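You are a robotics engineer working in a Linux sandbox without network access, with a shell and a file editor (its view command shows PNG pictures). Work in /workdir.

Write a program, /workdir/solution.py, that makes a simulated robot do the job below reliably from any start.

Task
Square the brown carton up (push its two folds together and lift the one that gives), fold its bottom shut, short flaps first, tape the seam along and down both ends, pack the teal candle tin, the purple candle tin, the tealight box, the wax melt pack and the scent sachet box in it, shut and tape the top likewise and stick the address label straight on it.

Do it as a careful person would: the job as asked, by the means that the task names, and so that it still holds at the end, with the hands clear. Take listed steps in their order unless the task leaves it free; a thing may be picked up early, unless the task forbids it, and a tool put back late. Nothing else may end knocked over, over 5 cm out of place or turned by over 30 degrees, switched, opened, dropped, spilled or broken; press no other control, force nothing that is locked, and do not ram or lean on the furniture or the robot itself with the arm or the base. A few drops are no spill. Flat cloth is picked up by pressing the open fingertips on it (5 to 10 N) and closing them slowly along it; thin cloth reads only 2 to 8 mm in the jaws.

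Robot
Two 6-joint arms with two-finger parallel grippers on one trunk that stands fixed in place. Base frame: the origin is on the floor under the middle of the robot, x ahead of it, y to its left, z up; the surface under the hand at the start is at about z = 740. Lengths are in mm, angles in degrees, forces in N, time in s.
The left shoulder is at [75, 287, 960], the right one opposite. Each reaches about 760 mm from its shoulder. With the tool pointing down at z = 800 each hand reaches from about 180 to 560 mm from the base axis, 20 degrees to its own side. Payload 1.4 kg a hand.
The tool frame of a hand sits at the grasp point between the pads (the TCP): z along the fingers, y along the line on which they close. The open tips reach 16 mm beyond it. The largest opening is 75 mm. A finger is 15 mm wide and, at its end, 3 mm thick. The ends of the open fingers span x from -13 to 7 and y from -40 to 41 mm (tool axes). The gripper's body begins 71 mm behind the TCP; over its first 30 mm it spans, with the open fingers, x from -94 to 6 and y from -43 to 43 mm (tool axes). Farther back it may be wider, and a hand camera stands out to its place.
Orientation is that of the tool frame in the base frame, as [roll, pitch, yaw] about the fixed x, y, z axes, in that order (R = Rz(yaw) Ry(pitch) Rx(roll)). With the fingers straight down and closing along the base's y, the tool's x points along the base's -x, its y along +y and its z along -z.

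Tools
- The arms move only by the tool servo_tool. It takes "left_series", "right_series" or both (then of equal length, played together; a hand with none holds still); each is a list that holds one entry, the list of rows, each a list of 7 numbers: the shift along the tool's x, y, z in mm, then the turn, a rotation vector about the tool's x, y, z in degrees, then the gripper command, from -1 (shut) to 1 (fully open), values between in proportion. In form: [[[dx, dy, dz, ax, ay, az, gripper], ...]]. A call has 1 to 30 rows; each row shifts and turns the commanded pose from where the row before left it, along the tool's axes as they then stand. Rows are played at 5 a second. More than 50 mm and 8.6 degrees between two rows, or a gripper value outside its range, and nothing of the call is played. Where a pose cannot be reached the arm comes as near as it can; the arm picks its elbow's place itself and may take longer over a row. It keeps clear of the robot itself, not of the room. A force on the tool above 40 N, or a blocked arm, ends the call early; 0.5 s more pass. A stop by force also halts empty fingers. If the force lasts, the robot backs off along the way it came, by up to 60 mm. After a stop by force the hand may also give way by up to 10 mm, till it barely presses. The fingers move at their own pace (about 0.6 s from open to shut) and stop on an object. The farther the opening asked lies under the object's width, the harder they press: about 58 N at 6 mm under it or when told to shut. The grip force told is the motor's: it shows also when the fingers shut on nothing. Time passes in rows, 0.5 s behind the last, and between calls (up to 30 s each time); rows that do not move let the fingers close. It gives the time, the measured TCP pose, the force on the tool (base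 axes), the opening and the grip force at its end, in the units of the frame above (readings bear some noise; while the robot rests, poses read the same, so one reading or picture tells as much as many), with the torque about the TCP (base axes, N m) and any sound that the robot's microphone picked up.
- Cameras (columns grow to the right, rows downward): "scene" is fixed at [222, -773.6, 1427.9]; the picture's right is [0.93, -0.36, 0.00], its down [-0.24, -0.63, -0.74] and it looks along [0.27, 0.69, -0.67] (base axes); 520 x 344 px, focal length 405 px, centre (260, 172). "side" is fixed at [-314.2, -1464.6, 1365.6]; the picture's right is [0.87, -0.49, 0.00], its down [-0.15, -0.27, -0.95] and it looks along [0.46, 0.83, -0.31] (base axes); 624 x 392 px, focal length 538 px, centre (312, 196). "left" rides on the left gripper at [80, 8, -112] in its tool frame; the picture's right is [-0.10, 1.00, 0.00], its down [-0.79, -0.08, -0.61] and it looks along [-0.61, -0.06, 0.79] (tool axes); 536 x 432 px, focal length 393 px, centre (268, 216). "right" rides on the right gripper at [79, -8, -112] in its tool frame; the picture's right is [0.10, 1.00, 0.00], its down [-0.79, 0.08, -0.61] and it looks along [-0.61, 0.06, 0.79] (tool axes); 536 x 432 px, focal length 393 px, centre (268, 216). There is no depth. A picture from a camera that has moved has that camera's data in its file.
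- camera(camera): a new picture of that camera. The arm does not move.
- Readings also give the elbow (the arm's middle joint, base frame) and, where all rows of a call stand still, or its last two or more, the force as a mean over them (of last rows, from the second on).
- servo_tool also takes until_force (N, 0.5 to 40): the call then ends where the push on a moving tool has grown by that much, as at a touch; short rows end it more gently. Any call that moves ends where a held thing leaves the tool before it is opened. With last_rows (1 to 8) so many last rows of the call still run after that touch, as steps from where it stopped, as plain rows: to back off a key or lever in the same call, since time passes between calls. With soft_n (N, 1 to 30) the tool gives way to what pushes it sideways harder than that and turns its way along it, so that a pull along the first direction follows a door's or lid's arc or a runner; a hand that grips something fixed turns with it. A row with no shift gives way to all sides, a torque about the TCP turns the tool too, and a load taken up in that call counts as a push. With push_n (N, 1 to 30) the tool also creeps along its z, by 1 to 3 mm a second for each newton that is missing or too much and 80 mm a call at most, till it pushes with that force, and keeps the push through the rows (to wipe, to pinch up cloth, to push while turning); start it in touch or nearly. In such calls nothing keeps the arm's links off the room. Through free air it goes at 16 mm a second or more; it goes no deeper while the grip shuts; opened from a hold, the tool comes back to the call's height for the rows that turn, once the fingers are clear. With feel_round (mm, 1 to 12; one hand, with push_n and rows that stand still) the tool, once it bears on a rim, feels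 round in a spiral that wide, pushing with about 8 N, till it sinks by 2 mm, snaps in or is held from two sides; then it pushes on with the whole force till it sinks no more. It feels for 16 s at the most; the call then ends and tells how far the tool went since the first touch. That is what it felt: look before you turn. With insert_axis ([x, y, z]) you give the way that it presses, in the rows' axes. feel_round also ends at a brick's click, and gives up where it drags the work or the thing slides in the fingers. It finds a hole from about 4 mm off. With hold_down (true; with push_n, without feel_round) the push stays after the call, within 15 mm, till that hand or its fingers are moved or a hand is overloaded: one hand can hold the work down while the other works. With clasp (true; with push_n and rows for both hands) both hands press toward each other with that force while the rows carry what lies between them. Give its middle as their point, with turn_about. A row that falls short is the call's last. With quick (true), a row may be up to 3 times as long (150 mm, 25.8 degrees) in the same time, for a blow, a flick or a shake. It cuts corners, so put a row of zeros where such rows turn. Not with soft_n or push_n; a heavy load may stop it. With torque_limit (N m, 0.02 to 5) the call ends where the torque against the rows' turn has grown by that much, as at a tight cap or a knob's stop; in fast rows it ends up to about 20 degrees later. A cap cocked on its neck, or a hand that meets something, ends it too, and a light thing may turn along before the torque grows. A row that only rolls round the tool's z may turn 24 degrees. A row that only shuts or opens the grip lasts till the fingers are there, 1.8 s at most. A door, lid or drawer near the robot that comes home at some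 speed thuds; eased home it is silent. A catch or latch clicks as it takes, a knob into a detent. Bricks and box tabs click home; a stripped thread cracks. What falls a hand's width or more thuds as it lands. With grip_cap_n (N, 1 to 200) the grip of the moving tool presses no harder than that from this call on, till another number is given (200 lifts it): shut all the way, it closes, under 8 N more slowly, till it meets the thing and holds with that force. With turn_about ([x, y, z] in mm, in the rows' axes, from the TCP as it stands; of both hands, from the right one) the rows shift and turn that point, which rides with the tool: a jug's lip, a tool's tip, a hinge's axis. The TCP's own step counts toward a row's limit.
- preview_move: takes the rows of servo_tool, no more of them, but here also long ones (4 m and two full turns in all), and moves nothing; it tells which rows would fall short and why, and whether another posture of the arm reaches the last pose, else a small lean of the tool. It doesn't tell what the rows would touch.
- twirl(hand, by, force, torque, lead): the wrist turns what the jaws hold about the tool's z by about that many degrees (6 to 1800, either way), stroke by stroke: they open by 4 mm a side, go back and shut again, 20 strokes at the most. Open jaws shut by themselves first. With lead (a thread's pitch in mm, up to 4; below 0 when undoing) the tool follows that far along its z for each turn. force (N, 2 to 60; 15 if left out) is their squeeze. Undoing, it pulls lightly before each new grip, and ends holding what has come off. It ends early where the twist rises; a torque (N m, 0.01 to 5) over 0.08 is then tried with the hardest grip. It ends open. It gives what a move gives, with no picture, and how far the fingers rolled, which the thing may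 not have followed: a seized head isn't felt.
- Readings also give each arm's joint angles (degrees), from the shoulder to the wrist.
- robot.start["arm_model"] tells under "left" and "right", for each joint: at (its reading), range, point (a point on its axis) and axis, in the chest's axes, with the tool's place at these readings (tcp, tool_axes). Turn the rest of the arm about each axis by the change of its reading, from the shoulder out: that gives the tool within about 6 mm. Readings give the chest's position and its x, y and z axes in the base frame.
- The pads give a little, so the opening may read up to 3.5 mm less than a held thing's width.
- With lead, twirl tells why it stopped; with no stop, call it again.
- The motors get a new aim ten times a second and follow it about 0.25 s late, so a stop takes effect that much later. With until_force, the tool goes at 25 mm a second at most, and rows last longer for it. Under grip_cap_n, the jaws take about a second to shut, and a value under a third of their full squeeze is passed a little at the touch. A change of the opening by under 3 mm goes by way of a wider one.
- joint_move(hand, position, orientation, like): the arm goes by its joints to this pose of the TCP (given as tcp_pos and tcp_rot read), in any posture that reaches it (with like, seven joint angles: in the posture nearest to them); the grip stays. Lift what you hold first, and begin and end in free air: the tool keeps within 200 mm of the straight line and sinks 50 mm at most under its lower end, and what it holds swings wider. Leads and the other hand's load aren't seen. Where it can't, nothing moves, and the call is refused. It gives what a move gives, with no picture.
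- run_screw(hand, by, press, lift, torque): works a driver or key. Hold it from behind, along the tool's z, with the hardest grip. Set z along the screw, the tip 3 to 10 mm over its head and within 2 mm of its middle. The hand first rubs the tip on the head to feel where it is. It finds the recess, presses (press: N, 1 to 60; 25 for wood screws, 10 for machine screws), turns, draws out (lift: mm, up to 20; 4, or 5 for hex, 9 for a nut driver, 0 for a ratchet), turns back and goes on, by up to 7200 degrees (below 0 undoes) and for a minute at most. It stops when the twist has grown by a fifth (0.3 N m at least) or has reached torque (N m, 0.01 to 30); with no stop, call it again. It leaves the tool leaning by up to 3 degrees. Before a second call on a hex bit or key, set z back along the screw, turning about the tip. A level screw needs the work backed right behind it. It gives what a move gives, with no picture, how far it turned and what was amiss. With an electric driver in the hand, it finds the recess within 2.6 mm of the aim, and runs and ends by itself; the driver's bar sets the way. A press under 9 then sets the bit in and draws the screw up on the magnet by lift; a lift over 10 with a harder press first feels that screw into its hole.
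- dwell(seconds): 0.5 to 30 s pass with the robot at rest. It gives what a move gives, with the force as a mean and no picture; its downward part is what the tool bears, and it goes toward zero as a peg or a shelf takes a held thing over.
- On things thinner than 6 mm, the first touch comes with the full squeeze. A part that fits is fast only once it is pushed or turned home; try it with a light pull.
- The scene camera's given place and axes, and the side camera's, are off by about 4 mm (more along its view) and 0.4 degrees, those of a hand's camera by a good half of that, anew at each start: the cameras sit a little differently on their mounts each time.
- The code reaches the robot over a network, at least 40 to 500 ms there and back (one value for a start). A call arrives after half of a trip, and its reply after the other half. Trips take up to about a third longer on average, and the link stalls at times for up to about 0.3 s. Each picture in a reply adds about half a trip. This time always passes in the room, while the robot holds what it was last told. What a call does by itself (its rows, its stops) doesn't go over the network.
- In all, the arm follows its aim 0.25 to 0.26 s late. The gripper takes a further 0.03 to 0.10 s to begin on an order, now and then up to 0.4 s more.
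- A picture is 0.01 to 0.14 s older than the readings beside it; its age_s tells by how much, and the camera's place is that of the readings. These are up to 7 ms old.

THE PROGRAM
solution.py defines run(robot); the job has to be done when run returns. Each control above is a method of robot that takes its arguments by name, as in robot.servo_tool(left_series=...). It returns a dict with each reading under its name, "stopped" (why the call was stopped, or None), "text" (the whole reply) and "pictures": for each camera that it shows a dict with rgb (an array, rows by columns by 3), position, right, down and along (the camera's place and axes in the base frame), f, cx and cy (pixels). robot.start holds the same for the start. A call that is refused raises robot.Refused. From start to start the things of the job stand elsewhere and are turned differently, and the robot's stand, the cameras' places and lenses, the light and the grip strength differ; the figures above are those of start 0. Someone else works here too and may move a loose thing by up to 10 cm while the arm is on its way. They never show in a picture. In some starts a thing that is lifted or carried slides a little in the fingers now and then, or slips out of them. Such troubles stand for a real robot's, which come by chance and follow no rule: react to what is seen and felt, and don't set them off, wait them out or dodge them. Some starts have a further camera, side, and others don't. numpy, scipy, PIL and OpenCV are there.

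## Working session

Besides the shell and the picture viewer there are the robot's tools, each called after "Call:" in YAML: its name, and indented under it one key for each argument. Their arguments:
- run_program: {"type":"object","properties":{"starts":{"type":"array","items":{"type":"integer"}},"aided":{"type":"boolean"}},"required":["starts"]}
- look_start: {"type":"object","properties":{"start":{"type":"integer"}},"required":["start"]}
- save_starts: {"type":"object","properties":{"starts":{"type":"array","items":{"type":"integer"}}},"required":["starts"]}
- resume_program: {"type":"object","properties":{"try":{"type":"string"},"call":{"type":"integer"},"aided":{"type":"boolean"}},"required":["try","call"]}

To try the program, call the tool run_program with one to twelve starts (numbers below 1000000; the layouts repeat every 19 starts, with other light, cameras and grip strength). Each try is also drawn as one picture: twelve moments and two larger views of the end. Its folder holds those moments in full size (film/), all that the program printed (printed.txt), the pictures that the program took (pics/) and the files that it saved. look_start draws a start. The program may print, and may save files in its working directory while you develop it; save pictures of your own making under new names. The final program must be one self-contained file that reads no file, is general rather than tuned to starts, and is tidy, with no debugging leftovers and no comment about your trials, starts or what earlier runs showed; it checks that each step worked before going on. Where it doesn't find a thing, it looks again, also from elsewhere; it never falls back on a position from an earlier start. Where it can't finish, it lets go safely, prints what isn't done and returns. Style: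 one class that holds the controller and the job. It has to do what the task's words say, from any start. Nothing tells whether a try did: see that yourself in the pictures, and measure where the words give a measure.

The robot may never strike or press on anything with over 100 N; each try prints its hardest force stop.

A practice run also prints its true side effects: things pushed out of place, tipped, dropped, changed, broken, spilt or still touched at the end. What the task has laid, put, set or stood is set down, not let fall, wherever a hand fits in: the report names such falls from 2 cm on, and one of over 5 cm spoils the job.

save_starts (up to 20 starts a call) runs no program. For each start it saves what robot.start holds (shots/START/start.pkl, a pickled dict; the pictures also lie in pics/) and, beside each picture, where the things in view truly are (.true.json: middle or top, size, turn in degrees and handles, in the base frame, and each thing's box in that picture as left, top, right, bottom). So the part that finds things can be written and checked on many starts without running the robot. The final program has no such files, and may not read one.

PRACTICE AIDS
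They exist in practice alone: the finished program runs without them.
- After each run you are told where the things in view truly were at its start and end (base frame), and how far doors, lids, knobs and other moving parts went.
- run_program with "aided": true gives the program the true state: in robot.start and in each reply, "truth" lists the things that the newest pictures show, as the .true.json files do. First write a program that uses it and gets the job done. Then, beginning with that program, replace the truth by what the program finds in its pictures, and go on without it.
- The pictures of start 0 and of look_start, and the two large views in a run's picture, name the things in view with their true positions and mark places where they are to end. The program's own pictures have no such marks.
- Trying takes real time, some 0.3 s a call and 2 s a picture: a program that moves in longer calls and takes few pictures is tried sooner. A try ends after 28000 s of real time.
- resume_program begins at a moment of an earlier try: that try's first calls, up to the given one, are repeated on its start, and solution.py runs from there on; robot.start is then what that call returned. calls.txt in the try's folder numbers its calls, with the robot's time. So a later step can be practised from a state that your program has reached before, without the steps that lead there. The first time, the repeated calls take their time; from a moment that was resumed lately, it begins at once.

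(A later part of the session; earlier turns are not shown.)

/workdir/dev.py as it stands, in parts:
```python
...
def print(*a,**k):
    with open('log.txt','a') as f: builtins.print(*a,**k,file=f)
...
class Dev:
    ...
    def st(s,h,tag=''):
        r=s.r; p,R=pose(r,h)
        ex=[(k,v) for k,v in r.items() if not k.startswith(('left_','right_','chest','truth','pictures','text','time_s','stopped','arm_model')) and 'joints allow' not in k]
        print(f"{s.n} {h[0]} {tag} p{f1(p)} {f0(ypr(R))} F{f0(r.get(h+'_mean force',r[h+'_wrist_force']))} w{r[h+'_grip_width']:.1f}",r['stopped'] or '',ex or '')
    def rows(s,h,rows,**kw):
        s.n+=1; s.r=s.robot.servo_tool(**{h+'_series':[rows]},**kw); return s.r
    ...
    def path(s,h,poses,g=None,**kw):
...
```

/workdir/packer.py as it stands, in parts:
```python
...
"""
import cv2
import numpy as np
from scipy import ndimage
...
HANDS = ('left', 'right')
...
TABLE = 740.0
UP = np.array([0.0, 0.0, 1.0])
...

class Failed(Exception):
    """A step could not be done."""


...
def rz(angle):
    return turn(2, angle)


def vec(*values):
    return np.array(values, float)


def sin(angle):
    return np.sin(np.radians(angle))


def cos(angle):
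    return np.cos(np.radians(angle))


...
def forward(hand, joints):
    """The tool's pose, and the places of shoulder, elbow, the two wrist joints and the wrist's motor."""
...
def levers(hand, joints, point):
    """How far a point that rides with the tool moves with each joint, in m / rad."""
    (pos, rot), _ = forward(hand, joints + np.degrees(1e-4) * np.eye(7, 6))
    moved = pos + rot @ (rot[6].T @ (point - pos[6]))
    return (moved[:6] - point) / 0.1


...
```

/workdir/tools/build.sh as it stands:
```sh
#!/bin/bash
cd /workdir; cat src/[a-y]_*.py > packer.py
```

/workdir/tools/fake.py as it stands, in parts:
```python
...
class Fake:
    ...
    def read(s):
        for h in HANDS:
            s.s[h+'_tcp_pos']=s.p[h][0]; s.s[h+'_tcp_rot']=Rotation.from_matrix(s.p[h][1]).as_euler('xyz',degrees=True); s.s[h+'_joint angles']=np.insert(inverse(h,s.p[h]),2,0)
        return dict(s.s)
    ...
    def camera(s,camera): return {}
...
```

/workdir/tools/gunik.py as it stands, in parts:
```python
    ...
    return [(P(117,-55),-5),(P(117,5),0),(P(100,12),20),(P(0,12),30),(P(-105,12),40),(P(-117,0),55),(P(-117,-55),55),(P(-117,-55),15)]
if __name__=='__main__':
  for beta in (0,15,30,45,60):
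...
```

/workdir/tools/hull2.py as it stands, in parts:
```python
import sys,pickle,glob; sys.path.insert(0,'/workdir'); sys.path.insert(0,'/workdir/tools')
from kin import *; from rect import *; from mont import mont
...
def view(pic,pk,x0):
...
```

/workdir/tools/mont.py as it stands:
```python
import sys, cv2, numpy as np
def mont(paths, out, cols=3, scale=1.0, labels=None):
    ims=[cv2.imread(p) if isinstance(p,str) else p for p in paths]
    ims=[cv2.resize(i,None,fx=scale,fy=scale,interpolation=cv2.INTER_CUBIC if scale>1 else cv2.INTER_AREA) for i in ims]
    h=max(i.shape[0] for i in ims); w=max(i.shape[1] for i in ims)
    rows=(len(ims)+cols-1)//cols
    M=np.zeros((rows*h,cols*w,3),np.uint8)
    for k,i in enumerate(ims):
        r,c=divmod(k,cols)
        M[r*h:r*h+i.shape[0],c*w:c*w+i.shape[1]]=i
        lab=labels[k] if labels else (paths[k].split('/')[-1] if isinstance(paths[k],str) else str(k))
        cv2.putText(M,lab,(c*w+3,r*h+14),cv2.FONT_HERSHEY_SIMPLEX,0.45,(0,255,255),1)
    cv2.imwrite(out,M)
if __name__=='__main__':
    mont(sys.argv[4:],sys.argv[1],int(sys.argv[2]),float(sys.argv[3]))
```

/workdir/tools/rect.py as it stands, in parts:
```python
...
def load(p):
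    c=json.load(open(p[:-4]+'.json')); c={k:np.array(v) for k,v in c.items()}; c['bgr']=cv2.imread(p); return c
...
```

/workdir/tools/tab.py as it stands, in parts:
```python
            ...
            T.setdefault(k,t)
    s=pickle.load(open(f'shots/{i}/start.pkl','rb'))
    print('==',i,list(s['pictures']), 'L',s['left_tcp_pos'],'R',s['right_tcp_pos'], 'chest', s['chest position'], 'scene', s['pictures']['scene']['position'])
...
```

Call:
run_program:
  starts: [0,5,12]
  aided: true

```text
start 0: the program ran to its end; ended at 102 s after 75 calls; force stops 0; side effects: none; picture: runs/033_start0/film.png
truly, at the start (base frame, mm): brown carton middle [471.0, -198.0, 742.0], turned -90.0 degrees; candle tin middle [322.0, 179.0, 759.0], turned 124.0 degrees; brown carton inside top [427.0, -198.0, 818.0], turned -90.0 degrees; candle tin middle [620.0, -54.0, 759.0], turned -35.0 degrees; tealight box middle [451.0, 22.0, 758.0], turned 11.0 degrees; wax melt pack middle [431.0, 267.0, 752.0], turned -58.0 degrees; scent sachet box middle [311.0, -8.0, 751.0], turned -95.0 degrees; address label middle [563.0, 68.0, 815.0], turned -92.0 degrees; brown carton left bottom flap middle [386.0, -168.0, 748.0], turned to 0.0 degrees (shut 90.0, open 0.0); brown carton front bottom flap middle [382.0, -198.0, 742.0], turned to 0.0 degrees (shut 90.0, open 0.0); brown carton left wall middle [471.0, -168.0, 748.0], turned to 2.0 degrees (shut 90.0, open 0.0); brown carton back bottom flap middle [383.0, -348.0, 751.0], turned to 0.0 degrees (shut 90.0, open 0.0); brown carton right bottom flap middle [387.0, -378.0, 744.0], turned to -0.0 degrees (shut 90.0, open 0.0); brown carton back wall middle [472.0, -348.0, 751.0], turned to 178.0 degrees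 (shut 90.0, open 0.0); brown carton left top flap middle [556.0, -167.0, 748.0], turned to 0.0 degrees (shut 90.0, open 0.0); brown carton right wall middle [472.0, -378.0, 744.0], turned to 2.0 degrees (shut 90.0, open 0.0)
truly, at the end (base frame, mm): brown carton middle [471.0, -198.0, 742.0], turned -90.0 degrees; candle tin middle [322.0, 179.0, 759.0], turned 124.0 degrees; brown carton inside top [427.0, -198.0, 818.0], turned -90.0 degrees; candle tin middle [620.0, -54.0, 759.0], turned -35.0 degrees; tealight box middle [451.0, 22.0, 758.0], turned 11.0 degrees; wax melt pack middle [431.0, 267.0, 752.0], turned -58.0 degrees; scent sachet box middle [311.0, -8.0, 751.0], turned -95.0 degrees; address label middle [563.0, 68.0, 815.0], turned -92.0 degrees; brown carton right bottom flap middle [387.0, -378.0, 744.0], turned to -0.0 degrees (shut 90.0, open 0.0); brown carton back bottom flap middle [383.0, -348.0, 751.0], turned to 0.0 degrees (shut 90.0, open 0.0); red tape gun middle [501.0, -584.0, 769.0], turned 24.0 degrees; brown carton right wall middle [472.0, -378.0, 744.0], turned to 2.0 degrees (shut 90.0, open 0.0); brown carton back wall middle [472.0, -348.0, 751.0], turned to 178.0 degrees (shut 90.0, open 0.0); brown carton right top flap middle [557.0, -377.0, 744.0], turned to -0.0 degrees (shut 90.0, open 0.0); brown carton back top flap middle [561.0, -347.0, 751.0], turned to 0.0 degrees (shut 90.0, open 0.0); brown carton front bottom flap middle [382.0, -198.0, 742.0], turned to 0.0 degrees (shut 90.0, open 0.0)
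truly, parts that move: brown carton left bottom flap turns from 90 (shut) to 0 (open) degrees: 0 at the start, 0 to 0 on the way, 0 at the end; brown carton front bottom flap turns from 90 (shut) to 0 (open) degrees: 0 at the start, 0 to 0 on the way, 0 at the end; brown carton left wall turns from 90 (shut) to 0 (open) degrees: 2 at the start, 2 to 2 on the way, 2 at the end; brown carton back bottom flap turns from 90 (shut) to 0 (open) degrees: 0 at the start, 0 to 0 on the way, 0 at the end; brown carton right bottom flap turns from 90 (shut) to 0 (open) degrees: -0 at the start, -0 to -0 on the way, -0 at the end; brown carton back wall turns from 90 (shut) to 0 (open) degrees: 178 at the start, 178 to 178 on the way, 178 at the end; brown carton left top flap turns from 90 (shut) to 0 (open) degrees: 0 at the start, 0 to 0 on the way, 0 at the end; brown carton right wall turns from 90 (shut) to 0 (open) degrees: 2 at the start, 2 to 2 on the way, 2 at the end

start 5: the program ran to its end; ended at 127 s after 75 calls; force stops 0; side effects: none; picture: runs/033_start5/film.png
truly, at the start (base frame, mm): brown carton middle [457.0, -281.0, 742.0], turned -65.0 degrees; candle tin middle [479.0, -50.0, 759.0], turned -138.0 degrees; brown carton inside top [417.0, -299.0, 818.0], turned -65.0 degrees; candle tin middle [374.0, 222.0, 759.0], turned 138.0 degrees; tealight box middle [380.0, -17.0, 758.0], turned 123.0 degrees; wax melt pack middle [415.0, 96.0, 752.0], turned -93.0 degrees; scent sachet box middle [516.0, 105.0, 751.0], turned 50.0 degrees; address label middle [603.0, 8.0, 815.0], turned -93.0 degrees; brown carton left bottom flap middle [367.0, -289.0, 748.0], turned to 0.0 degrees (shut 90.0, open 0.0); brown carton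 left wall middle [445.0, -254.0, 748.0], turned to 2.0 degrees (shut 90.0, open 0.0); brown carton front bottom flap middle [376.0, -318.0, 742.0], turned to 0.0 degrees (shut 90.0, open 0.0); brown carton left top flap middle [522.0, -218.0, 748.0], turned to 0.0 degrees (shut 90.0, open 0.0); brown carton front top flap middle [538.0, -244.0, 742.0], turned to 0.0 degrees (shut 90.0, open 0.0); brown carton back bottom flap middle [438.0, -454.0, 751.0], turned to 0.0 degrees (shut 90.0, open 0.0); brown carton back wall middle [519.0, -417.0, 751.0], turned to 178.0 degrees (shut 90.0, open 0.0); brown carton right bottom flap middle [455.0, -480.0, 744.0], turned to -0.0 degrees (shut 90.0, open 0.0)
truly, at the end (base frame, mm): brown carton middle [457.0, -281.0, 742.0], turned -65.0 degrees; candle tin middle [479.0, -50.0, 759.0], turned -138.0 degrees; brown carton inside top [417.0, -299.0, 818.0], turned -65.0 degrees; candle tin middle [374.0, 222.0, 759.0], turned 138.0 degrees; tealight box middle [380.0, -17.0, 758.0], turned 123.0 degrees; wax melt pack middle [415.0, 96.0, 752.0], turned -93.0 degrees; scent sachet box middle [516.0, 105.0, 751.0], turned 50.0 degrees; address label middle [603.0, 8.0, 815.0], turned -93.0 degrees; brown carton back bottom flap middle [438.0, -454.0, 751.0], turned to 0.0 degrees (shut 90.0, open 0.0); brown carton right bottom flap middle [455.0, -480.0, 744.0], turned to -0.0 degrees (shut 90.0, open 0.0); brown carton front bottom flap middle [376.0, -318.0, 742.0], turned to 0.0 degrees (shut 90.0, open 0.0); brown carton back wall middle [519.0, -417.0, 751.0], turned to 178.0 degrees (shut 90.0, open 0.0); brown carton left bottom flap middle [367.0, -289.0, 748.0], turned to 0.0 degrees (shut 90.0, open 0.0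); brown carton left wall middle [445.0, -254.0, 748.0], turned to 2.0 degrees (shut 90.0, open 0.0); brown carton back top flap middle [600.0, -380.0, 751.0], turned to 0.0 degrees (shut 90.0, open 0.0); red tape gun middle [619.0, -646.0, 769.0], turned 2.0 degrees
truly, parts that move: brown carton left bottom flap turns from 90 (shut) to 0 (open) degrees: 0 at the start, 0 to 0 on the way, 0 at the end; brown carton left wall turns from 90 (shut) to 0 (open) degrees: 2 at the start, 2 to 2 on the way, 2 at the end; brown carton front bottom flap turns from 90 (shut) to 0 (open) degrees: 0 at the start, 0 to 0 on the way, 0 at the end; brown carton left top flap turns from 90 (shut) to 0 (open) degrees: 0 at the start, 0 to 0 on the way, 0 at the end; brown carton front top flap turns from 90 (shut) to 0 (open) degrees: 0 at the start, 0 to 0 on the way, 0 at the end; brown carton back bottom flap turns from 90 (shut) to 0 (open) degrees: 0 at the start, 0 to 0 on the way, 0 at the end; brown carton back wall turns from 90 (shut) to 0 (open) degrees: 178 at the start, 178 to 178 on the way, 178 at the end; brown carton right bottom flap turns from 90 (shut) to 0 (open) degrees: -0 at the start, -0 to -0 on the way, -0 at the end

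start 12: the program ran to its end; ended at 116 s after 75 calls; force stops 0; side effects: none; picture: runs/033_start12/film.png
truly, at the start (base frame, mm): brown carton middle [433.0, -73.0, 742.0], turned -102.0 degrees; candle tin middle [444.0, 102.0, 759.0], turned 40.0 degrees; brown carton inside top [390.0, -63.0, 818.0], turned -102.0 degrees; candle tin middle [323.0, 333.0, 759.0], turned -118.0 degrees; tealight box middle [436.0, 209.0, 758.0], turned 96.0 degrees; wax melt pack middle [335.0, 241.0, 752.0], turned 2.0 degrees; scent sachet box middle [550.0, 281.0, 751.0], turned -16.0 degrees; address label middle [592.0, 104.0, 815.0], turned -90.0 degrees; brown carton left bottom flap middle [356.0, -25.0, 748.0], turned to 0.0 degrees (shut 90.0, open 0.0); brown carton front bottom flap middle [346.0, -54.0, 742.0], turned to 0.0 degrees (shut 90.0, open 0.0); brown carton back bottom flap middle [315.0, -200.0, 751.0], turned to 0.0 degrees (shut 90.0, open 0.0); brown carton left wall middle [440.0, -43.0, 748.0], turned to 2.0 degrees (shut 90.0, open 0.0); brown carton right bottom flap middle [312.0, -231.0, 744.0], turned to -0.0 degrees (shut 90.0, open 0.0); brown carton back wall middle [401.0, -219.0, 751.0], turned to 178.0 degrees (shut 90.0, open 0.0); brown carton right wall middle [395.0, -249.0, 744.0], turned to 2.0 degrees (shut 90.0, open 0.0); brown carton left top flap middle [523.0, -61.0, 748.0], turned to 0.0 degrees (shut 90.0, open 0.0)
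truly, at the end (base frame, mm): brown carton middle [433.0, -73.0, 742.0], turned -102.0 degrees; candle tin middle [444.0, 102.0, 759.0], turned 40.0 degrees; brown carton inside top [390.0, -63.0, 818.0], turned -102.0 degrees; candle tin middle [323.0, 333.0, 759.0], turned -118.0 degrees; tealight box middle [436.0, 209.0, 758.0], turned 96.0 degrees; wax melt pack middle [335.0, 241.0, 752.0], turned 2.0 degrees; scent sachet box middle [550.0, 281.0, 751.0], turned -16.0 degrees; address label middle [592.0, 104.0, 815.0], turned -90.0 degrees; red tape gun middle [565.0, -497.0, 769.0], turned 0.0 degrees; brown carton right wall middle [395.0, -249.0, 744.0], turned to 2.0 degrees (shut 90.0, open 0.0); brown carton right bottom flap middle [312.0, -231.0, 744.0], turned to -0.0 degrees (shut 90.0, open 0.0); brown carton right top flap middle [478.0, -266.0, 744.0], turned to -0.0 degrees (shut 90.0, open 0.0); brown carton back wall middle [401.0, -219.0, 751.0], turned to 178.0 degrees (shut 90.0, open 0.0); brown carton back bottom flap middle [315.0, -200.0, 751.0], turned to 0.0 degrees (shut 90.0, open 0.0); brown carton back top flap middle [488.0, -238.0, 751.0], turned to 0.0 degrees (shut 90.0, open 0.0)
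truly, parts that move: brown carton left bottom flap turns from 90 (shut) to 0 (open) degrees: 0 at the start, 0 to 0 on the way, 0 at the end; brown carton front bottom flap turns from 90 (shut) to 0 (open) degrees: 0 at the start, 0 to 0 on the way, 0 at the end; brown carton back bottom flap turns from 90 (shut) to 0 (open) degrees: 0 at the start, 0 to 0 on the way, 0 at the end; brown carton left wall turns from 90 (shut) to 0 (open) degrees: 2 at the start, 2 to 2 on the way, 2 at the end; brown carton right bottom flap turns from 90 (shut) to 0 (open) degrees: -0 at the start, -0 to -0 on the way, -0 at the end; brown carton back wall turns from 90 (shut) to 0 (open) degrees: 178 at the start, 178 to 178 on the way, 178 at the end; brown carton right wall turns from 90 (shut) to 0 (open) degrees: 2 at the start, 2 to 2 on the way, 2 at the end; brown carton left top flap turns from 90 (shut) to 0 (open) degrees: 0 at the start, 0 to 0 on the way, 0 at the end
```

```bash
cd /workdir && cat > tools/cal.py <<'E'
import sys,pickle,glob; sys.path.insert(0,'/workdir')
from packer import *
np.set_printoptions(precision=1,suppress=True,linewidth=170)
def pts(t):
    c=vec(*t['centre']); s=vec(*t['size'])/2
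    if 'tin' in t['name']:
        a=np.arange(0,360,15); return np.vstack([c+np.c_[27*cos(a),27*sin(a),z+0*a] for z in(-19,19)])
    return c+np.array([[i,j,k] for i in(-1,1) for j in(-1,1) for k in(-1,1)])*s@rz(t['yaw']).T
def box(P,pos,R,pic):
    d=(P-pos)@R; u=pic['cx']+pic['f']*d[:,0]/d[:,2]; v=pic['cy']+pic['f']*d[:,1]/d[:,2]
    return vec(u.min(),v.min(),u.max(),v.max())
for f in sorted(glob.glob('runs/033*/data.pkl')):
    D=pickle.load(open(f,'rb'))
    for hand in HANDS:
        obs=[]
        for c,pic,T,st in D:
            if c!=hand: continue
            R=np.array([pic['right'],pic['down'],pic['along']]).T; pos=vec(*pic['position']); q=np.delete(vec(*st[hand+'_joint angles']),2)
            o=[]
            for t in T:
                if 'box' in t and any(k in t['name'] for k in('tin','box','wax','address')):
                    b=vec(*t['box']); P=pts(t); m=box(P,pos,R,pic)
                    if b[0]>1 and b[1]>1 and b[2]<534 and b[3]<430 and np.abs((b[2:]-b[:2])/(m[2:]-m[:2])-1).max()<0.12: o.append((P,b))
            if o: obs.append((pos,R,pic,q,o,forward(hand,q)[0]))
        def res(x,model):
            r=[]
            for pos,R,pic,q,o,(tp,tR) in obs:
                p1,R1=tp,tR
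                if 'J' in model: p1,R1=forward(hand,q+x[:6])[0]
                if 'G' in model:
                    wr=forward(hand,q)[0]; com=tp-tR[:,2]*110; tq=levers(hand,q,com)@(-UP*10)
                    p1,R1=forward(hand,q+x[:6]*('J' in model)+tq*x[12:18])[0]
                E=Rotation.from_rotvec(x[6:9]*('R' in model),degrees=True).as_matrix()
                Rc=R1@E@tR.T@R; pc=p1+R1@(x[9:12]*('T' in model)+E@tR.T@(pos-tp))
                for P,b in o: r.append(box(P,pc,Rc,pic)-b)
            return np.concatenate(r+[x*0.02])
        for model in ('','R','RT','J','JRT','JGRT'):
            s=least_squares(res,np.zeros(18),args=(model,),loss='soft_l1')
            r=s.fun[:-18]; print(f[5:16],hand,len(obs),len(r)//4,model.ljust(4),'rms %.1f med %.1f'%(r.std(),np.median(abs(r))),s.x[:6],s.x[6:9],s.x[9:12],s.x[12:] if 'G' in model else '')
E
python tools/cal.py
```

```text
033_start0/ left 0 0      rms nan med nan [0. 0. 0. 0. 0. 0.] [0. 0. 0.] [0. 0. 0.] 
033_start0/ left 0 0 R    rms nan med nan [0. 0. 0. 0. 0. 0.] [0. 0. 0.] [0. 0. 0.] 
033_start0/ left 0 0 RT   rms nan med nan [0. 0. 0. 0. 0. 0.] [0. 0. 0.] [0. 0. 0.] 
033_start0/ left 0 0 J    rms nan med nan [0. 0. 0. 0. 0. 0.] [0. 0. 0.] [0. 0. 0.] 
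033_start0/ left 0 0 JRT  rms nan med nan [0. 0. 0. 0. 0. 0.] [0. 0. 0.] [0. 0. 0.] 
033_start0/ left 0 0 JGRT rms nan med nan [0. 0. 0. 0. 0. 0.] [0. 0. 0.] [0. 0. 0.] [0. 0. 0. 0. 0. 0.]
033_start0/ right 0 0      rms nan med nan [0. 0. 0. 0. 0. 0.] [0. 0. 0.] [0. 0. 0.] 
033_start0/ right 0 0 R    rms nan med nan [0. 0. 0. 0. 0. 0.] [0. 0. 0.] [0. 0. 0.] 
033_start0/ right 0 0 RT   rms nan med nan [0. 0. 0. 0. 0. 0.] [0. 0. 0.] [0. 0. 0.] 
033_start0/ right 0 0 J    rms nan med nan [0. 0. 0. 0. 0. 0.] [0. 0. 0.] [0. 0. 0.] 
033_start0/ right 0 0 JRT  rms nan med nan [0. 0. 0. 0. 0. 0.] [0. 0. 0.] [0. 0. 0.] 
033_start0/ right 0 0 JGRT rms nan med nan [0. 0. 0. 0. 0. 0.] [0. 0. 0.] [0. 0. 0.] [0. 0. 0. 0. 0. 0.]
033_start12 left 0 0      rms nan med nan [0. 0. 0. 0. 0. 0.] [0. 0. 0.] [0. 0. 0.] 
033_start12 left 0 0 R    rms nan med nan [0. 0. 0. 0. 0. 0.] [0. 0. 0.] [0. 0. 0.] 
033_start12 left 0 0 RT   rms nan med nan [0. 0. 0. 0. 0. 0.] [0. 0. 0.] [0. 0. 0.] 
033_start12 left 0 0 J    rms nan med nan [0. 0. 0. 0. 0. 0.] [0. 0. 0.] [0. 0. 0.] 
033_start12 left 0 0 JRT  rms nan med nan [0. 0. 0. 0. 0. 0.] [0. 0. 0.] [0. 0. 0.] 
033_start12 left 0 0 JGRT rms nan med nan [0. 0. 0. 0. 0. 0.] [0. 0. 0.] [0. 0. 0.] [0. 0. 0. 0. 0. 0.]
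033_start12 right 0 0      rms nan med nan [0. 0. 0. 0. 0. 0.] [0. 0. 0.] [0. 0. 0.] 
033_start12 right 0 0 R    rms nan med nan [0. 0. 0. 0. 0. 0.] [0. 0. 0.] [0. 0. 0.] 
033_start12 right 0 0 RT   rms nan med nan [0. 0. 0. 0. 0. 0.] [0. 0. 0.] [0. 0. 0.] 
033_start12 right 0 0 J    rms nan med nan [0. 0. 0. 0. 0. 0.] [0. 0. 0.] [0. 0. 0.] 
033_start12 right 0 0 JRT  rms nan med nan [0. 0. 0. 0. 0. 0.] [0. 0. 0.] [0. 0. 0.] 
033_start12 right 0 0 JGRT rms nan med nan [0. 0. 0. 0. 0. 0.] [0. 0. 0.] [0. 0. 0.] [0. 0. 0. 0. 0. 0.]
033_start5/ left 0 0      rms nan med nan [0. 0. 0. 0. 0. 0.] [0. 0. 0.] [0. 0. 0.] 
033_start5/ left 0 0 R    rms nan med nan [0. 0. 0. 0. 0. 0.] [0. 0. 0.] [0. 0. 0.] 
033_start5/ left 0 0 RT   rms nan med nan [0. 0. 0. 0. 0. 0.] [0. 0. 0.] [0. 0. 0.] 
033_start5/ left 0 0 J    rms nan med nan [0. 0. 0. 0. 0. 0.] [0. 0. 0.] [0. 0. 0.] 
033_start5/ left 0 0 JRT  rms nan med nan [0. 0. 0. 0. 0. 0.] [0. 0. 0.] [0. 0. 0.] 
033_start5/ left 0 0 JGRT rms nan med nan [0. 0. 0. 0. 0. 0.] [0. 0. 0.] [0. 0. 0.] [0. 0. 0. 0. 0. 0.]
033_start5/ right 0 0      rms nan med nan [0. 0. 0. 0. 0. 0.] [0. 0. 0.] [0. 0. 0.] 
033_start5/ right 0 0 R    rms nan med nan [0. 0. 0. 0. 0. 0.] [0. 0. 0.] [0. 0. 0.] 
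033_start5/ right 0 0 RT   rms nan med nan [0. 0. 0. 0. 0. 0.] [0. 0. 0.] [0. 0. 0.] 
033_start5/ right 0 0 J    rms nan med nan [0. 0. 0. 0. 0. 0.] [0. 0. 0.] [0. 0. 0.] 
033_start5/ right 0 0 JRT  rms nan med nan [0. 0. 0. 0. 0. 0.] [0. 0. 0.] [0. 0. 0.] 
033_start5/ right 0 0 JGRT rms nan med nan [0. 0. 0. 0. 0. 0.] [0. 0. 0.] [0. 0. 0.] [0. 0. 0. 0. 0. 0.]
numpy/_core/_methods.py:222: RuntimeWarning: Degrees of freedom <= 0 for slice
  ret = _var(a, axis=axis, dtype=dtype, out=out, ddof=ddof,
numpy/_core/_methods.py:180: RuntimeWarning: invalid value encountered in divide
  arrmean = um.true_divide(arrmean, div, out=arrmean,
numpy/_core/_methods.py:214: RuntimeWarning: invalid value encountered in scalar divide
  ret = ret.dtype.type(ret / rcount)
numpy/_core/fromnumeric.py:3860: RuntimeWarning: Mean of empty slice.
  return _methods._mean(a, axis=axis, dtype=dtype,
numpy/_core/_methods.py:144: RuntimeWarning: invalid value encountered in scalar divide
  ret = ret.dtype.type(ret / rcount)
```

```bash
cd /workdir && python - <<'E'
import pickle,sys
sys.path.insert(0,'tools')
from mont import mont
D=pickle.load(open('runs/033_start0/data.pkl','rb'))
for c,pic,T,st in D[1:3]:
    print(c,[(t['name'][:8],t.get('box')) for t in T if 'moves' not in t], list(pic))
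ims=[]
for s in (0,5,12):
    D=pickle.load(open(f'runs/033_start{s}/data.pkl','rb'))
    ims+=[D[0][1]['rgb'][:,:,::-1].copy()]+[D[k][1]['rgb'][::-1,::-1,::-1].copy() for k in (1,5,20,34)]
mont(ims,'view/a.png',5,0.65)
E
ls runs/033_start0/pics | head
```

```text
left [('brown ca', None), ('candle t', None), ('brown ca', None), ('candle t', None), ('tealight', None), ('wax melt', None), ('scent sa', None), ('address ', None)] ['position', 'right', 'down', 'along', 'f', 'cx', 'cy', 'age_s', 'rgb']
left [('brown ca', None), ('candle t', None), ('brown ca', None), ('candle t', None), ('tealight', None), ('wax melt', None), ('scent sa', None), ('address ', None), ('red tape', None), ('label fe', None)] ['position', 'right', 'down', 'along', 'f', 'cx', 'cy', 'age_s', 'rgb']
000_left.json
000_left.png
000_right.json
000_right.png
000_scene.json
000_scene.png
000_side.json
000_side.png
004_scene.json
004_scene.png
```

View /workdir/view/a.png

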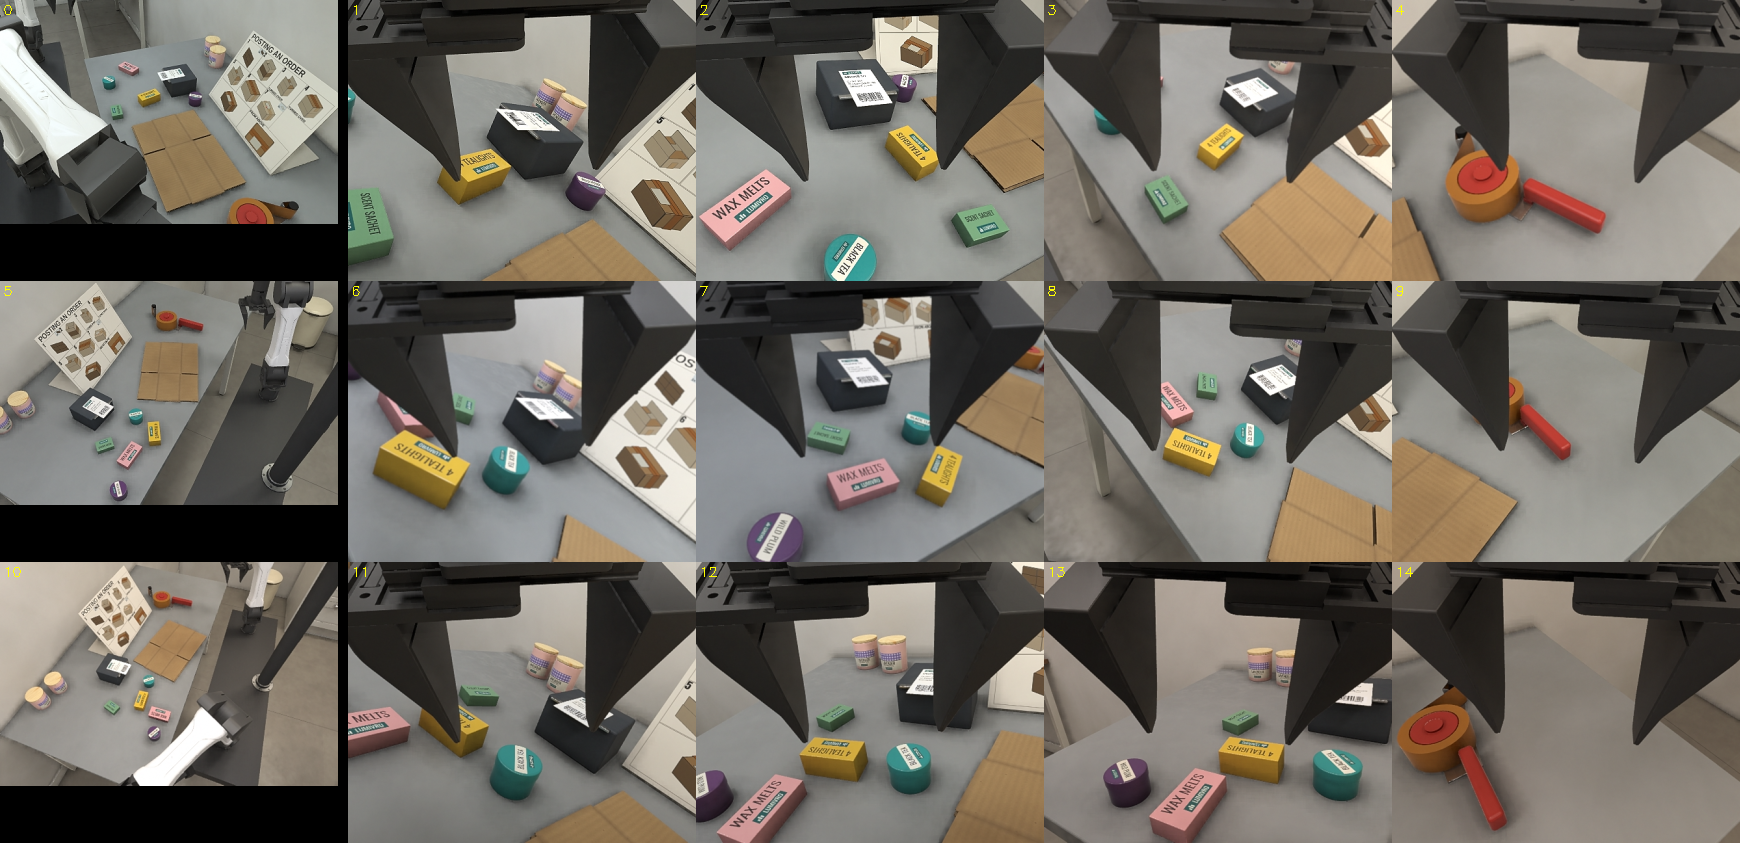

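```bash
cd /workdir && cat > tools/col.py <<'E'
import sys,pickle,glob,json; sys.path.insert(0,'/workdir'); sys.path.insert(0,'/workdir/tools')
from packer import *
np.set_printoptions(precision=2,suppress=True,linewidth=170)
H=np.zeros((100,360)); W=[]
pics=[]
for i in range(19):
    s=pickle.load(open(f'shots/{i}/start.pkl','rb')); pics+=[(i,c,s['pictures'][c]) for c in ('scene','left','right')]
for s in (0,5,12):
    pics+=[(s,c,p) for c,p,_,_ in pickle.load(open(f'runs/033_start{s}/data.pkl','rb'))]
for i,c,p in pics:
    rgb=cv2.GaussianBlur(np.float32(p['rgb']),(0,0),0.8); h,w=rgb.shape[:2]
    v,u=np.mgrid[:h,:w]; d=((u-p['cx'])/p['f'])[...,None]*vec(*p['right'])+((v-p['cy'])/p['f'])[...,None]*vec(*p['down'])+vec(*p['along'])
    P=vec(*p['position'])+d*((740-p['position'][2])/d[...,2:]); zone=(d[...,2]<0)&(P[...,0]>250)&(P[...,0]<700)&(P[...,1]>-650)&(P[...,1]<400)
    mx,mn=rgb.max(2),rgb.min(2); m=zone&(mx-mn<0.25*mx)&(mx>85)&(mx<235)
    if m.sum()<500: print('few',i,c); continue
    g=np.median(rgb[m],0); W.append(g)
    hsv=cv2.cvtColor(np.float32(rgb/g*0.6),cv2.COLOR_RGB2HSV); k=zone&(hsv[...,2]>0.13)
    np.add.at(H,(np.clip(hsv[...,1][k]*100,0,99).astype(int),((hsv[...,0][k]+30)%360).astype(int)),1)
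W=np.array(W); print(W.min(0),W.max(0),(W/W[:,1:2]).min(0),(W/W[:,1:2]).max(0))
im=cv2.applyColorMap(np.uint8(np.clip(np.log1p(H)*28,0,255)),cv2.COLORMAP_JET); im=cv2.resize(im,None,fx=3,fy=4,interpolation=cv2.INTER_NEAREST)
for x in range(0,360,30): cv2.putText(im,str(x-30),(x*3,395),0,0.4,(255,255,255)); im[:,x*3]=200
for y in range(0,100,20): im[y*4]=200
cv2.imwrite('view/a.png',im)
E
python tools/col.py
```

```text
[117.41 112.38 106.62] [174.73 179.55 172.6 ] [0.94 1.   0.9 ] [1.08 1.   1.03]
```

View /workdir/view/a.png

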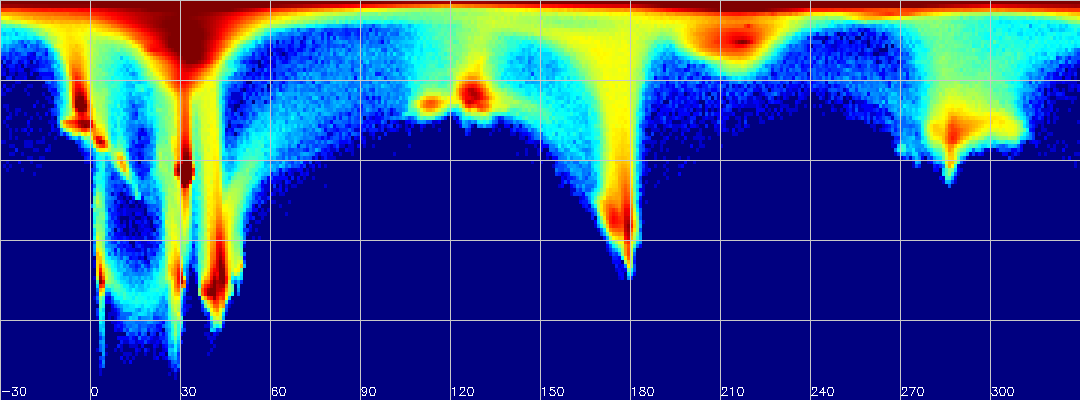

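```bash
cd /workdir && cat > src/a_sight.py <<'E'


def prism(length, width, low, high):
    """The corners of a box that stands about the z axis."""
    return np.array([[x * length / 2, y * width / 2, z] for x in (-1, 1) for y in (-1, 1) for z in (low, high)])


def drum(radius, low, high):
    """Points round the two rims of an upright cylinder."""
    return np.array([[radius * cos(a), radius * sin(a), z] for a in range(0, 360, 15) for z in (low, high)])


def placed(points, place):
    """The points of a thing that stands on the table at place: x, y and yaw."""
    return points @ rz(place[2]).T + vec(place[0], place[1], TABLE)


def project(view, points, camera=None):
    """Where points show in a view, as columns and rows."""
    pos, rot = camera or view.camera
    local = (points - pos) @ rot
    return view.centre + view.focus * local[..., :2] / np.maximum(local[..., 2:], 1.0)


def cast(view, pixels, height):
    """Where the rays of these pixels come to a height."""
    pos, rot = view.camera
    rays = np.concatenate([(pixels - view.centre) / view.focus, np.ones_like(pixels[..., :1])], -1) @ rot.T
    return pos + rays * (height - pos[2]) / np.minimum(rays[..., 2:], -1e-3)


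def coloured(view, colour):
    """The mask of the pixels that have one of the COLOURS."""
    (first, last), (pale, strong), (dark, bright) = COLOURS[colour]
    hue, saturation, value = np.moveaxis(view.hsv, -1, 0)
    return (((hue - first) % 360 <= last - first) & (saturation >= pale) & (saturation <= strong)
            & (value >= dark) & (value <= bright))


def patches(view, colour, join):
    """The patches of a colour, largest first, as (middle, area, outline). Gaps up to join pixels are bridged.

    An outline leaves out the dents, and the stretches along which something hides the patch.
    """
    mask = ndimage.binary_opening(coloured(view, colour) & (view.clear > 0), iterations=1)
    labels, count = ndimage.label(ndimage.binary_dilation(mask, iterations=max(1, round(join / 2))))
    areas = np.bincount(labels[mask], minlength=count + 1)
    found = []
    for label in np.argsort(-areas)[:8]:
        if areas[label] < 12:
            break
        contours, _ = cv2.findContours(np.uint8(mask & (labels == label)), cv2.RETR_EXTERNAL, cv2.CHAIN_APPROX_NONE)
        points = np.vstack(contours)[:, 0]
        corners = cv2.convexHull(points)
        points = points[view.clear[points[:, 1], points[:, 0]] > 3]
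        points = points[outside(points, corners[:, 0]) > -1.5]
        moments = cv2.moments(corners)
        if len(points) >= 8 and moments['m00']:
            found.append((vec(moments['m10'], moments['m01']) / moments['m00'], moments['m00'],
                          points[::len(points) // 120 + 1] + 0.5))
    return found


def outside(pixels, points):
    """How far pixels lie outside the convex hull of points; below 0 within it."""
    corners = points[cv2.convexHull(np.float32(points), returnPoints=False)[:, 0]]
    edges = np.roll(corners, -1, 0) - corners
    normals = edges[:, ::-1] * (1, -1) / (np.linalg.norm(edges, axis=1)[:, None] + 1e-9)
    return (pixels @ normals.T - (corners * normals).sum(1)).max(1)
E
cat > /tmp/ins.py <<'E'
import re
s=open('/workdir/src/a_head.py').read()
s=s.replace('''

class Failed''','''
# Hue, saturation and brightness, where the table is grey with a brightness of 1
COLOURS = {'teal': ((160, 190), (0.28, 1), (0.15, 9)), 'purple': ((260, 325), (0.17, 1), (0.12, 9)),
           'yellow': ((35, 56), (0.42, 1), (0.25, 9)), 'pink': ((-18, 15), (0.14, 0.5), (0.45, 9)),
           'green': ((95, 152), (0.12, 0.6), (0.3, 9)), 'red': ((-10, 14), (0.52, 1), (0.2, 9)),
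           'brown': ((21, 37), (0.26, 1), (0.2, 9)), 'tape': ((18, 35), (0.56, 1), (0.2, 9)),
           'white': ((0, 360), (0, 0.2), (1.2, 9)), 'black': ((0, 360), (0, 0.35), (0, 0.62))}


class Failed''',1)
s=s.replace('import cv2\n','from types import SimpleNamespace\n\nimport cv2\n',1)
open('/workdir/src/a_head.py','w').write(s)
E
python /tmp/ins.py; tools/build.sh
cat > tools/cal.py <<'E'
import sys,pickle,glob; sys.path.insert(0,'/workdir')
from packer import *
np.set_printoptions(precision=1,suppress=True,linewidth=170)
SH={'tin':drum(27,0,38),'tea':prism(82,42,0,36),'wax':prism(90,46,0,24),'sce':prism(60,40,0,22)}
def mkview(p,white=None):
    rgb=cv2.GaussianBlur(np.float32(p['rgb']),(0,0),0.8); mx,mn=rgb.max(2),rgb.min(2)
    v=SimpleNamespace(camera=(vec(*p['position']),np.array([p['right'],p['down'],p['along']]).T),focus=p['f'],centre=vec(p['cx'],p['cy']))
    g=np.median(rgb[(mx-mn<0.25*mx)&(mx>85)&(mx<235)],0) if white is None else white
    v.hsv=cv2.cvtColor(np.float32(rgb/g),cv2.COLOR_RGB2HSV); dark=ndimage.binary_opening(coloured(v,'black')&(v.hsv[...,1]<0.15),iterations=3)
    v.clear=ndimage.distance_transform_cdt(np.pad(~dark,1))[1:-1,1:-1]
    return v
if __name__=='__main__':
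  for f in sorted(glob.glob('runs/033*/data.pkl')):
    D=pickle.load(open(f,'rb')); G={}
    for c,pic,T,st in D:
        for t in T:
            if any(k in t['name'] for k in('tin','box','wax')): G[tuple(t['centre'])]=t
    for hand in HANDS:
        obs=[]
        for c,pic,T,st in D:
            if c!=hand: continue
            v=mkview(pic); q=np.delete(vec(*st[hand+'_joint angles']),2); o=[]
            for t in G.values():
                k='tin' if 'tin' in t['name'] else t['name'][:3]; P=placed(SH[k],(*t['centre'][:2],t['yaw'])); m=project(v,P)
                if ((P-v.camera[0])@v.camera[1])[:,2].min()<50: continue
                for col in {'tin':('teal','purple'),'tea':('yellow',),'wax':('pink',),'sce':('green',)}[k]:
                    for mid,area,pts in patches(v,col,20)[:1]:
                        if np.linalg.norm(mid-m.mean(0))<45 and 0.7<area/cv2.contourArea(cv2.convexHull(np.float32(m)))<1.25: o.append((P,pts[::3]))
            if o: obs.append((v,q,o,forward(hand,q)[0]))
        def res(x,model):
            r=[]
            for v,q,o,(tp,tR) in obs:
                pos,R=v.camera; dq=x[:6]*('J' in model)
                if 'G' in model: dq=dq+levers(hand,q,tp-tR[:,2]*110)@(-UP*10)*x[12:18]
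                p1,R1=forward(hand,q+dq)[0]
                E=Rotation.from_rotvec(x[6:9]*('R' in model),degrees=True).as_matrix()
                cam=(p1+R1@(x[9:12]*('T' in model)+E@tR.T@(pos-tp)),R1@E@tR.T@R)
                for P,b in o: r.append(outside(b,project(v,P,cam))+x[18])
            return np.concatenate(r+[x*0.1])
        for model in ('','R','RT','J','JRT','JGRT'):
            s=least_squares(res,np.zeros(19),args=(model,),loss='soft_l1',max_nfev=25)
            r=s.fun[:-19]; print(f[8:16],hand[0],len(obs),sum(len(o[2]) for o in obs),model.ljust(4),'rms %.1f med %.1f'%(r.std(),np.median(abs(r))),*[s.x[a:b] for k,a,b in(('J',0,6),('R',6,9),('T',9,12),('G',12,18)) if k in model],s.x[18].round(1))
E
python tools/cal.py
```

```text
_start0/ l 16 45      rms 15.1 med 11.9 -4.3
_start0/ l 16 45 R    rms 7.9 med 5.0 [-2.7  0.2 -4.6] -0.0
_start0/ l 16 45 RT   rms 7.9 med 5.0 [-2.7  0.1 -4.7] [ 0.7 -0.4 -0.2] -0.0
_start0/ l 16 45 J    rms 2.3 med 1.4 [-0.6  0.9 -1.   2.   1.2  4.9] 0.9
_start0/ l 16 45 JRT  rms 1.5 med 1.0 [-0.2  0.6 -0.3  1.3  1.1  2.1] [ 0.   0.1 -2.9] [-3.3  1.   0.3] 1.1
_start0/ l 16 45 JGRT rms 1.3 med 0.8 [-0.3  1.  -2.2  1.7  1.   2.1] [ 0.  -0.1 -2.7] [-1.   0.7  2.3] [ 0.  -0.1  0.6 -0.2  0.7  1.2] 1.1
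_start0/ r 16 51      rms 6.2 med 4.3 1.0
_start0/ r 16 51 R    rms 3.0 med 2.1 [0.1 0.2 2.5] 1.4
_start0/ r 16 51 RT   rms 2.8 med 1.7 [1.2 0.  2.8] [ 1.5  5.8 -1.6] 1.2
_start0/ r 16 51 J    rms 1.9 med 1.2 [ 0.3 -0.2  0.6 -0.4  0.8  3. ] 1.6
_start0/ r 16 51 JRT  rms 1.3 med 0.9 [ 0.1  0.7 -0.  -0.2  0.7  2.8] [ 0.4 -0.1  0.1] [ 0.3  3.7 -5. ] 1.4
_start0/ r 16 51 JGRT rms 1.1 med 0.7 [ 0.2 -0.9 -0.2 -0.3  0.8  2.7] [0.4 0.3 0.3] [ 2.   3.2 -0.7] [-0.   0.2  0.2  0.   1.7 -2. ] 1.3
_start12 l 16 59      rms 9.5 med 6.8 0.2
_start12 l 16 59 R    rms 7.4 med 4.4 [-3.1  0.5  4.5] 0.6
_start12 l 16 59 RT   rms 7.4 med 4.3 [-2.7  1.   4.6] [-0.7  1.8 -4.4] 0.2
_start12 l 16 59 J    rms 3.0 med 1.9 [-0.4  0.8 -1.8  3.   0.2 -3.8] 0.6
_start12 l 16 59 JRT  rms 2.8 med 1.5 [-0.1  0.5 -1.   2.3  0.2 -2.5] [-0.4  0.4  1.3] [-4.2  1.6  0.4] 0.9
_start12 l 16 59 JGRT rms 2.2 med 1.2 [-0.1  2.  -2.   2.   0.3 -2.4] [-0.5 -0.6  1.5] [-2.5  1.2 -0. ] [ 0.  -0.4  0.4 -0.2 -1.   1.1] 1.0
_start12 r 16 66      rms 5.1 med 3.8 0.7
_start12 r 16 66 R    rms 3.2 med 2.6 [-0.5  0.6 -1.3] 1.0
_start12 r 16 66 RT   rms 3.1 med 2.3 [-1.2  0.1 -1.5] [ 0.4 -3.4  4.5] 1.3
_start12 r 16 66 J    rms 1.6 med 1.0 [-0.5  0.6 -0.  -0.5 -1.4 -2. ] 1.2
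_start12 r 16 66 JRT  rms 1.3 med 0.8 [-0.6  0.8  0.1 -0.7 -1.6 -0.6] [ 0.8 -0.4 -1.5] [-0.9  1.2  0.2] 1.4
_start12 r 16 66 JGRT rms 1.2 med 0.7 [-0.5  0.6  0.6 -1.2 -1.5 -0.7] [ 0.8 -0.2 -1.2] [-1.9  0.6 -1.1] [ 0.   0.   0.  -0.6  0.1  2.1] 1.4
_start5/ l 16 65      rms 10.8 med 9.3 -1.0
_start5/ l 16 65 R    rms 9.4 med 6.8 [ 1.6 -1.4  0.8] 0.1
_start5/ l 16 65 RT   rms 8.9 med 6.0 [ 0.7 -1.4 -0.4] [  8.5  -4.6 -17.9] -1.0
_start5/ l 16 65 J    rms 3.1 med 1.8 [ 0.1  0.1  0.5 -2.5 -0.9  0.1] 1.9
_start5/ l 16 65 JRT  rms 2.0 med 1.2 [ 0.1  0.4  0.7 -2.8 -0.9  0.9] [-0.5 -0.6  0.5] [  5.5  -1.8 -10.1] 1.2
_start5/ l 16 65 JGRT rms 1.5 med 0.9 [ 0.2 -2.3  2.3 -3.7 -0.8  0.9] [-0.5  0.1  0.6] [ 3.7 -2.  -8.4] [-0.   0.4 -0.1 -0.   0.7 -0.7] 1.3
_start5/ r 16 65      rms 11.9 med 10.2 -2.8
_start5/ r 16 65 R    rms 6.7 med 3.5 [2.8 1.3 1.8] 0.5
_start5/ r 16 65 RT   rms 6.6 med 3.4 [2.9 0.4 1.8] [3.7 0.2 1.7] 0.5
_start5/ r 16 65 J    rms 1.8 med 1.0 [0.2 0.2 0.4 0.4 2.1 2.2] 0.9
_start5/ r 16 65 JRT  rms 1.3 med 0.8 [0.  0.1 1.  0.  2.1 2.3] [ 0.5  0.1 -0.1] [-3.7  3.2  0. ] 1.1
_start5/ r 16 65 JGRT rms 1.2 med 0.7 [-0.   0.7 -0.5  1.   2.   2.2] [ 0.5 -0.2 -0. ] [-0.4  2.9  3.2] [-0.  -0.1  0.1  0.3  0.8  0.1] 1.2
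```

```bash
cd /workdir && cat > /tmp/r.py <<'E'
import sys,pickle; sys.path.insert(0,'/workdir'); sys.path.insert(0,'/workdir/tools')
from cal import *; from mont import mont
ims=[]
for i in range(19):
    p=pickle.load(open(f'shots/{i}/start.pkl','rb'))['pictures']['scene']; v=mkview(p)
    X,Y=np.meshgrid(np.arange(1050,50,-4.),np.arange(650,-850,-4.),indexing='ij')
    uv=project(v,np.stack([X,Y,0*X+740],-1)).astype(np.float32)
    im=cv2.remap(p['rgb'][:,:,::-1].copy(),uv[...,0]-.5,uv[...,1]-.5,cv2.INTER_LINEAR)
    for x in range(100,1050,200): im[int((1050-x)/4),::6]=(0,0,255)
    for y in range(-800,650,200): im[::6,int((650-y)/4)]=(0,0,255) if y else (0,255,0)
    ims.append(im)
mont(ims,'view/a.png',5,1,[str(i) for i in range(19)])
E
python /tmp/r.py
```

```text
(no output)
```

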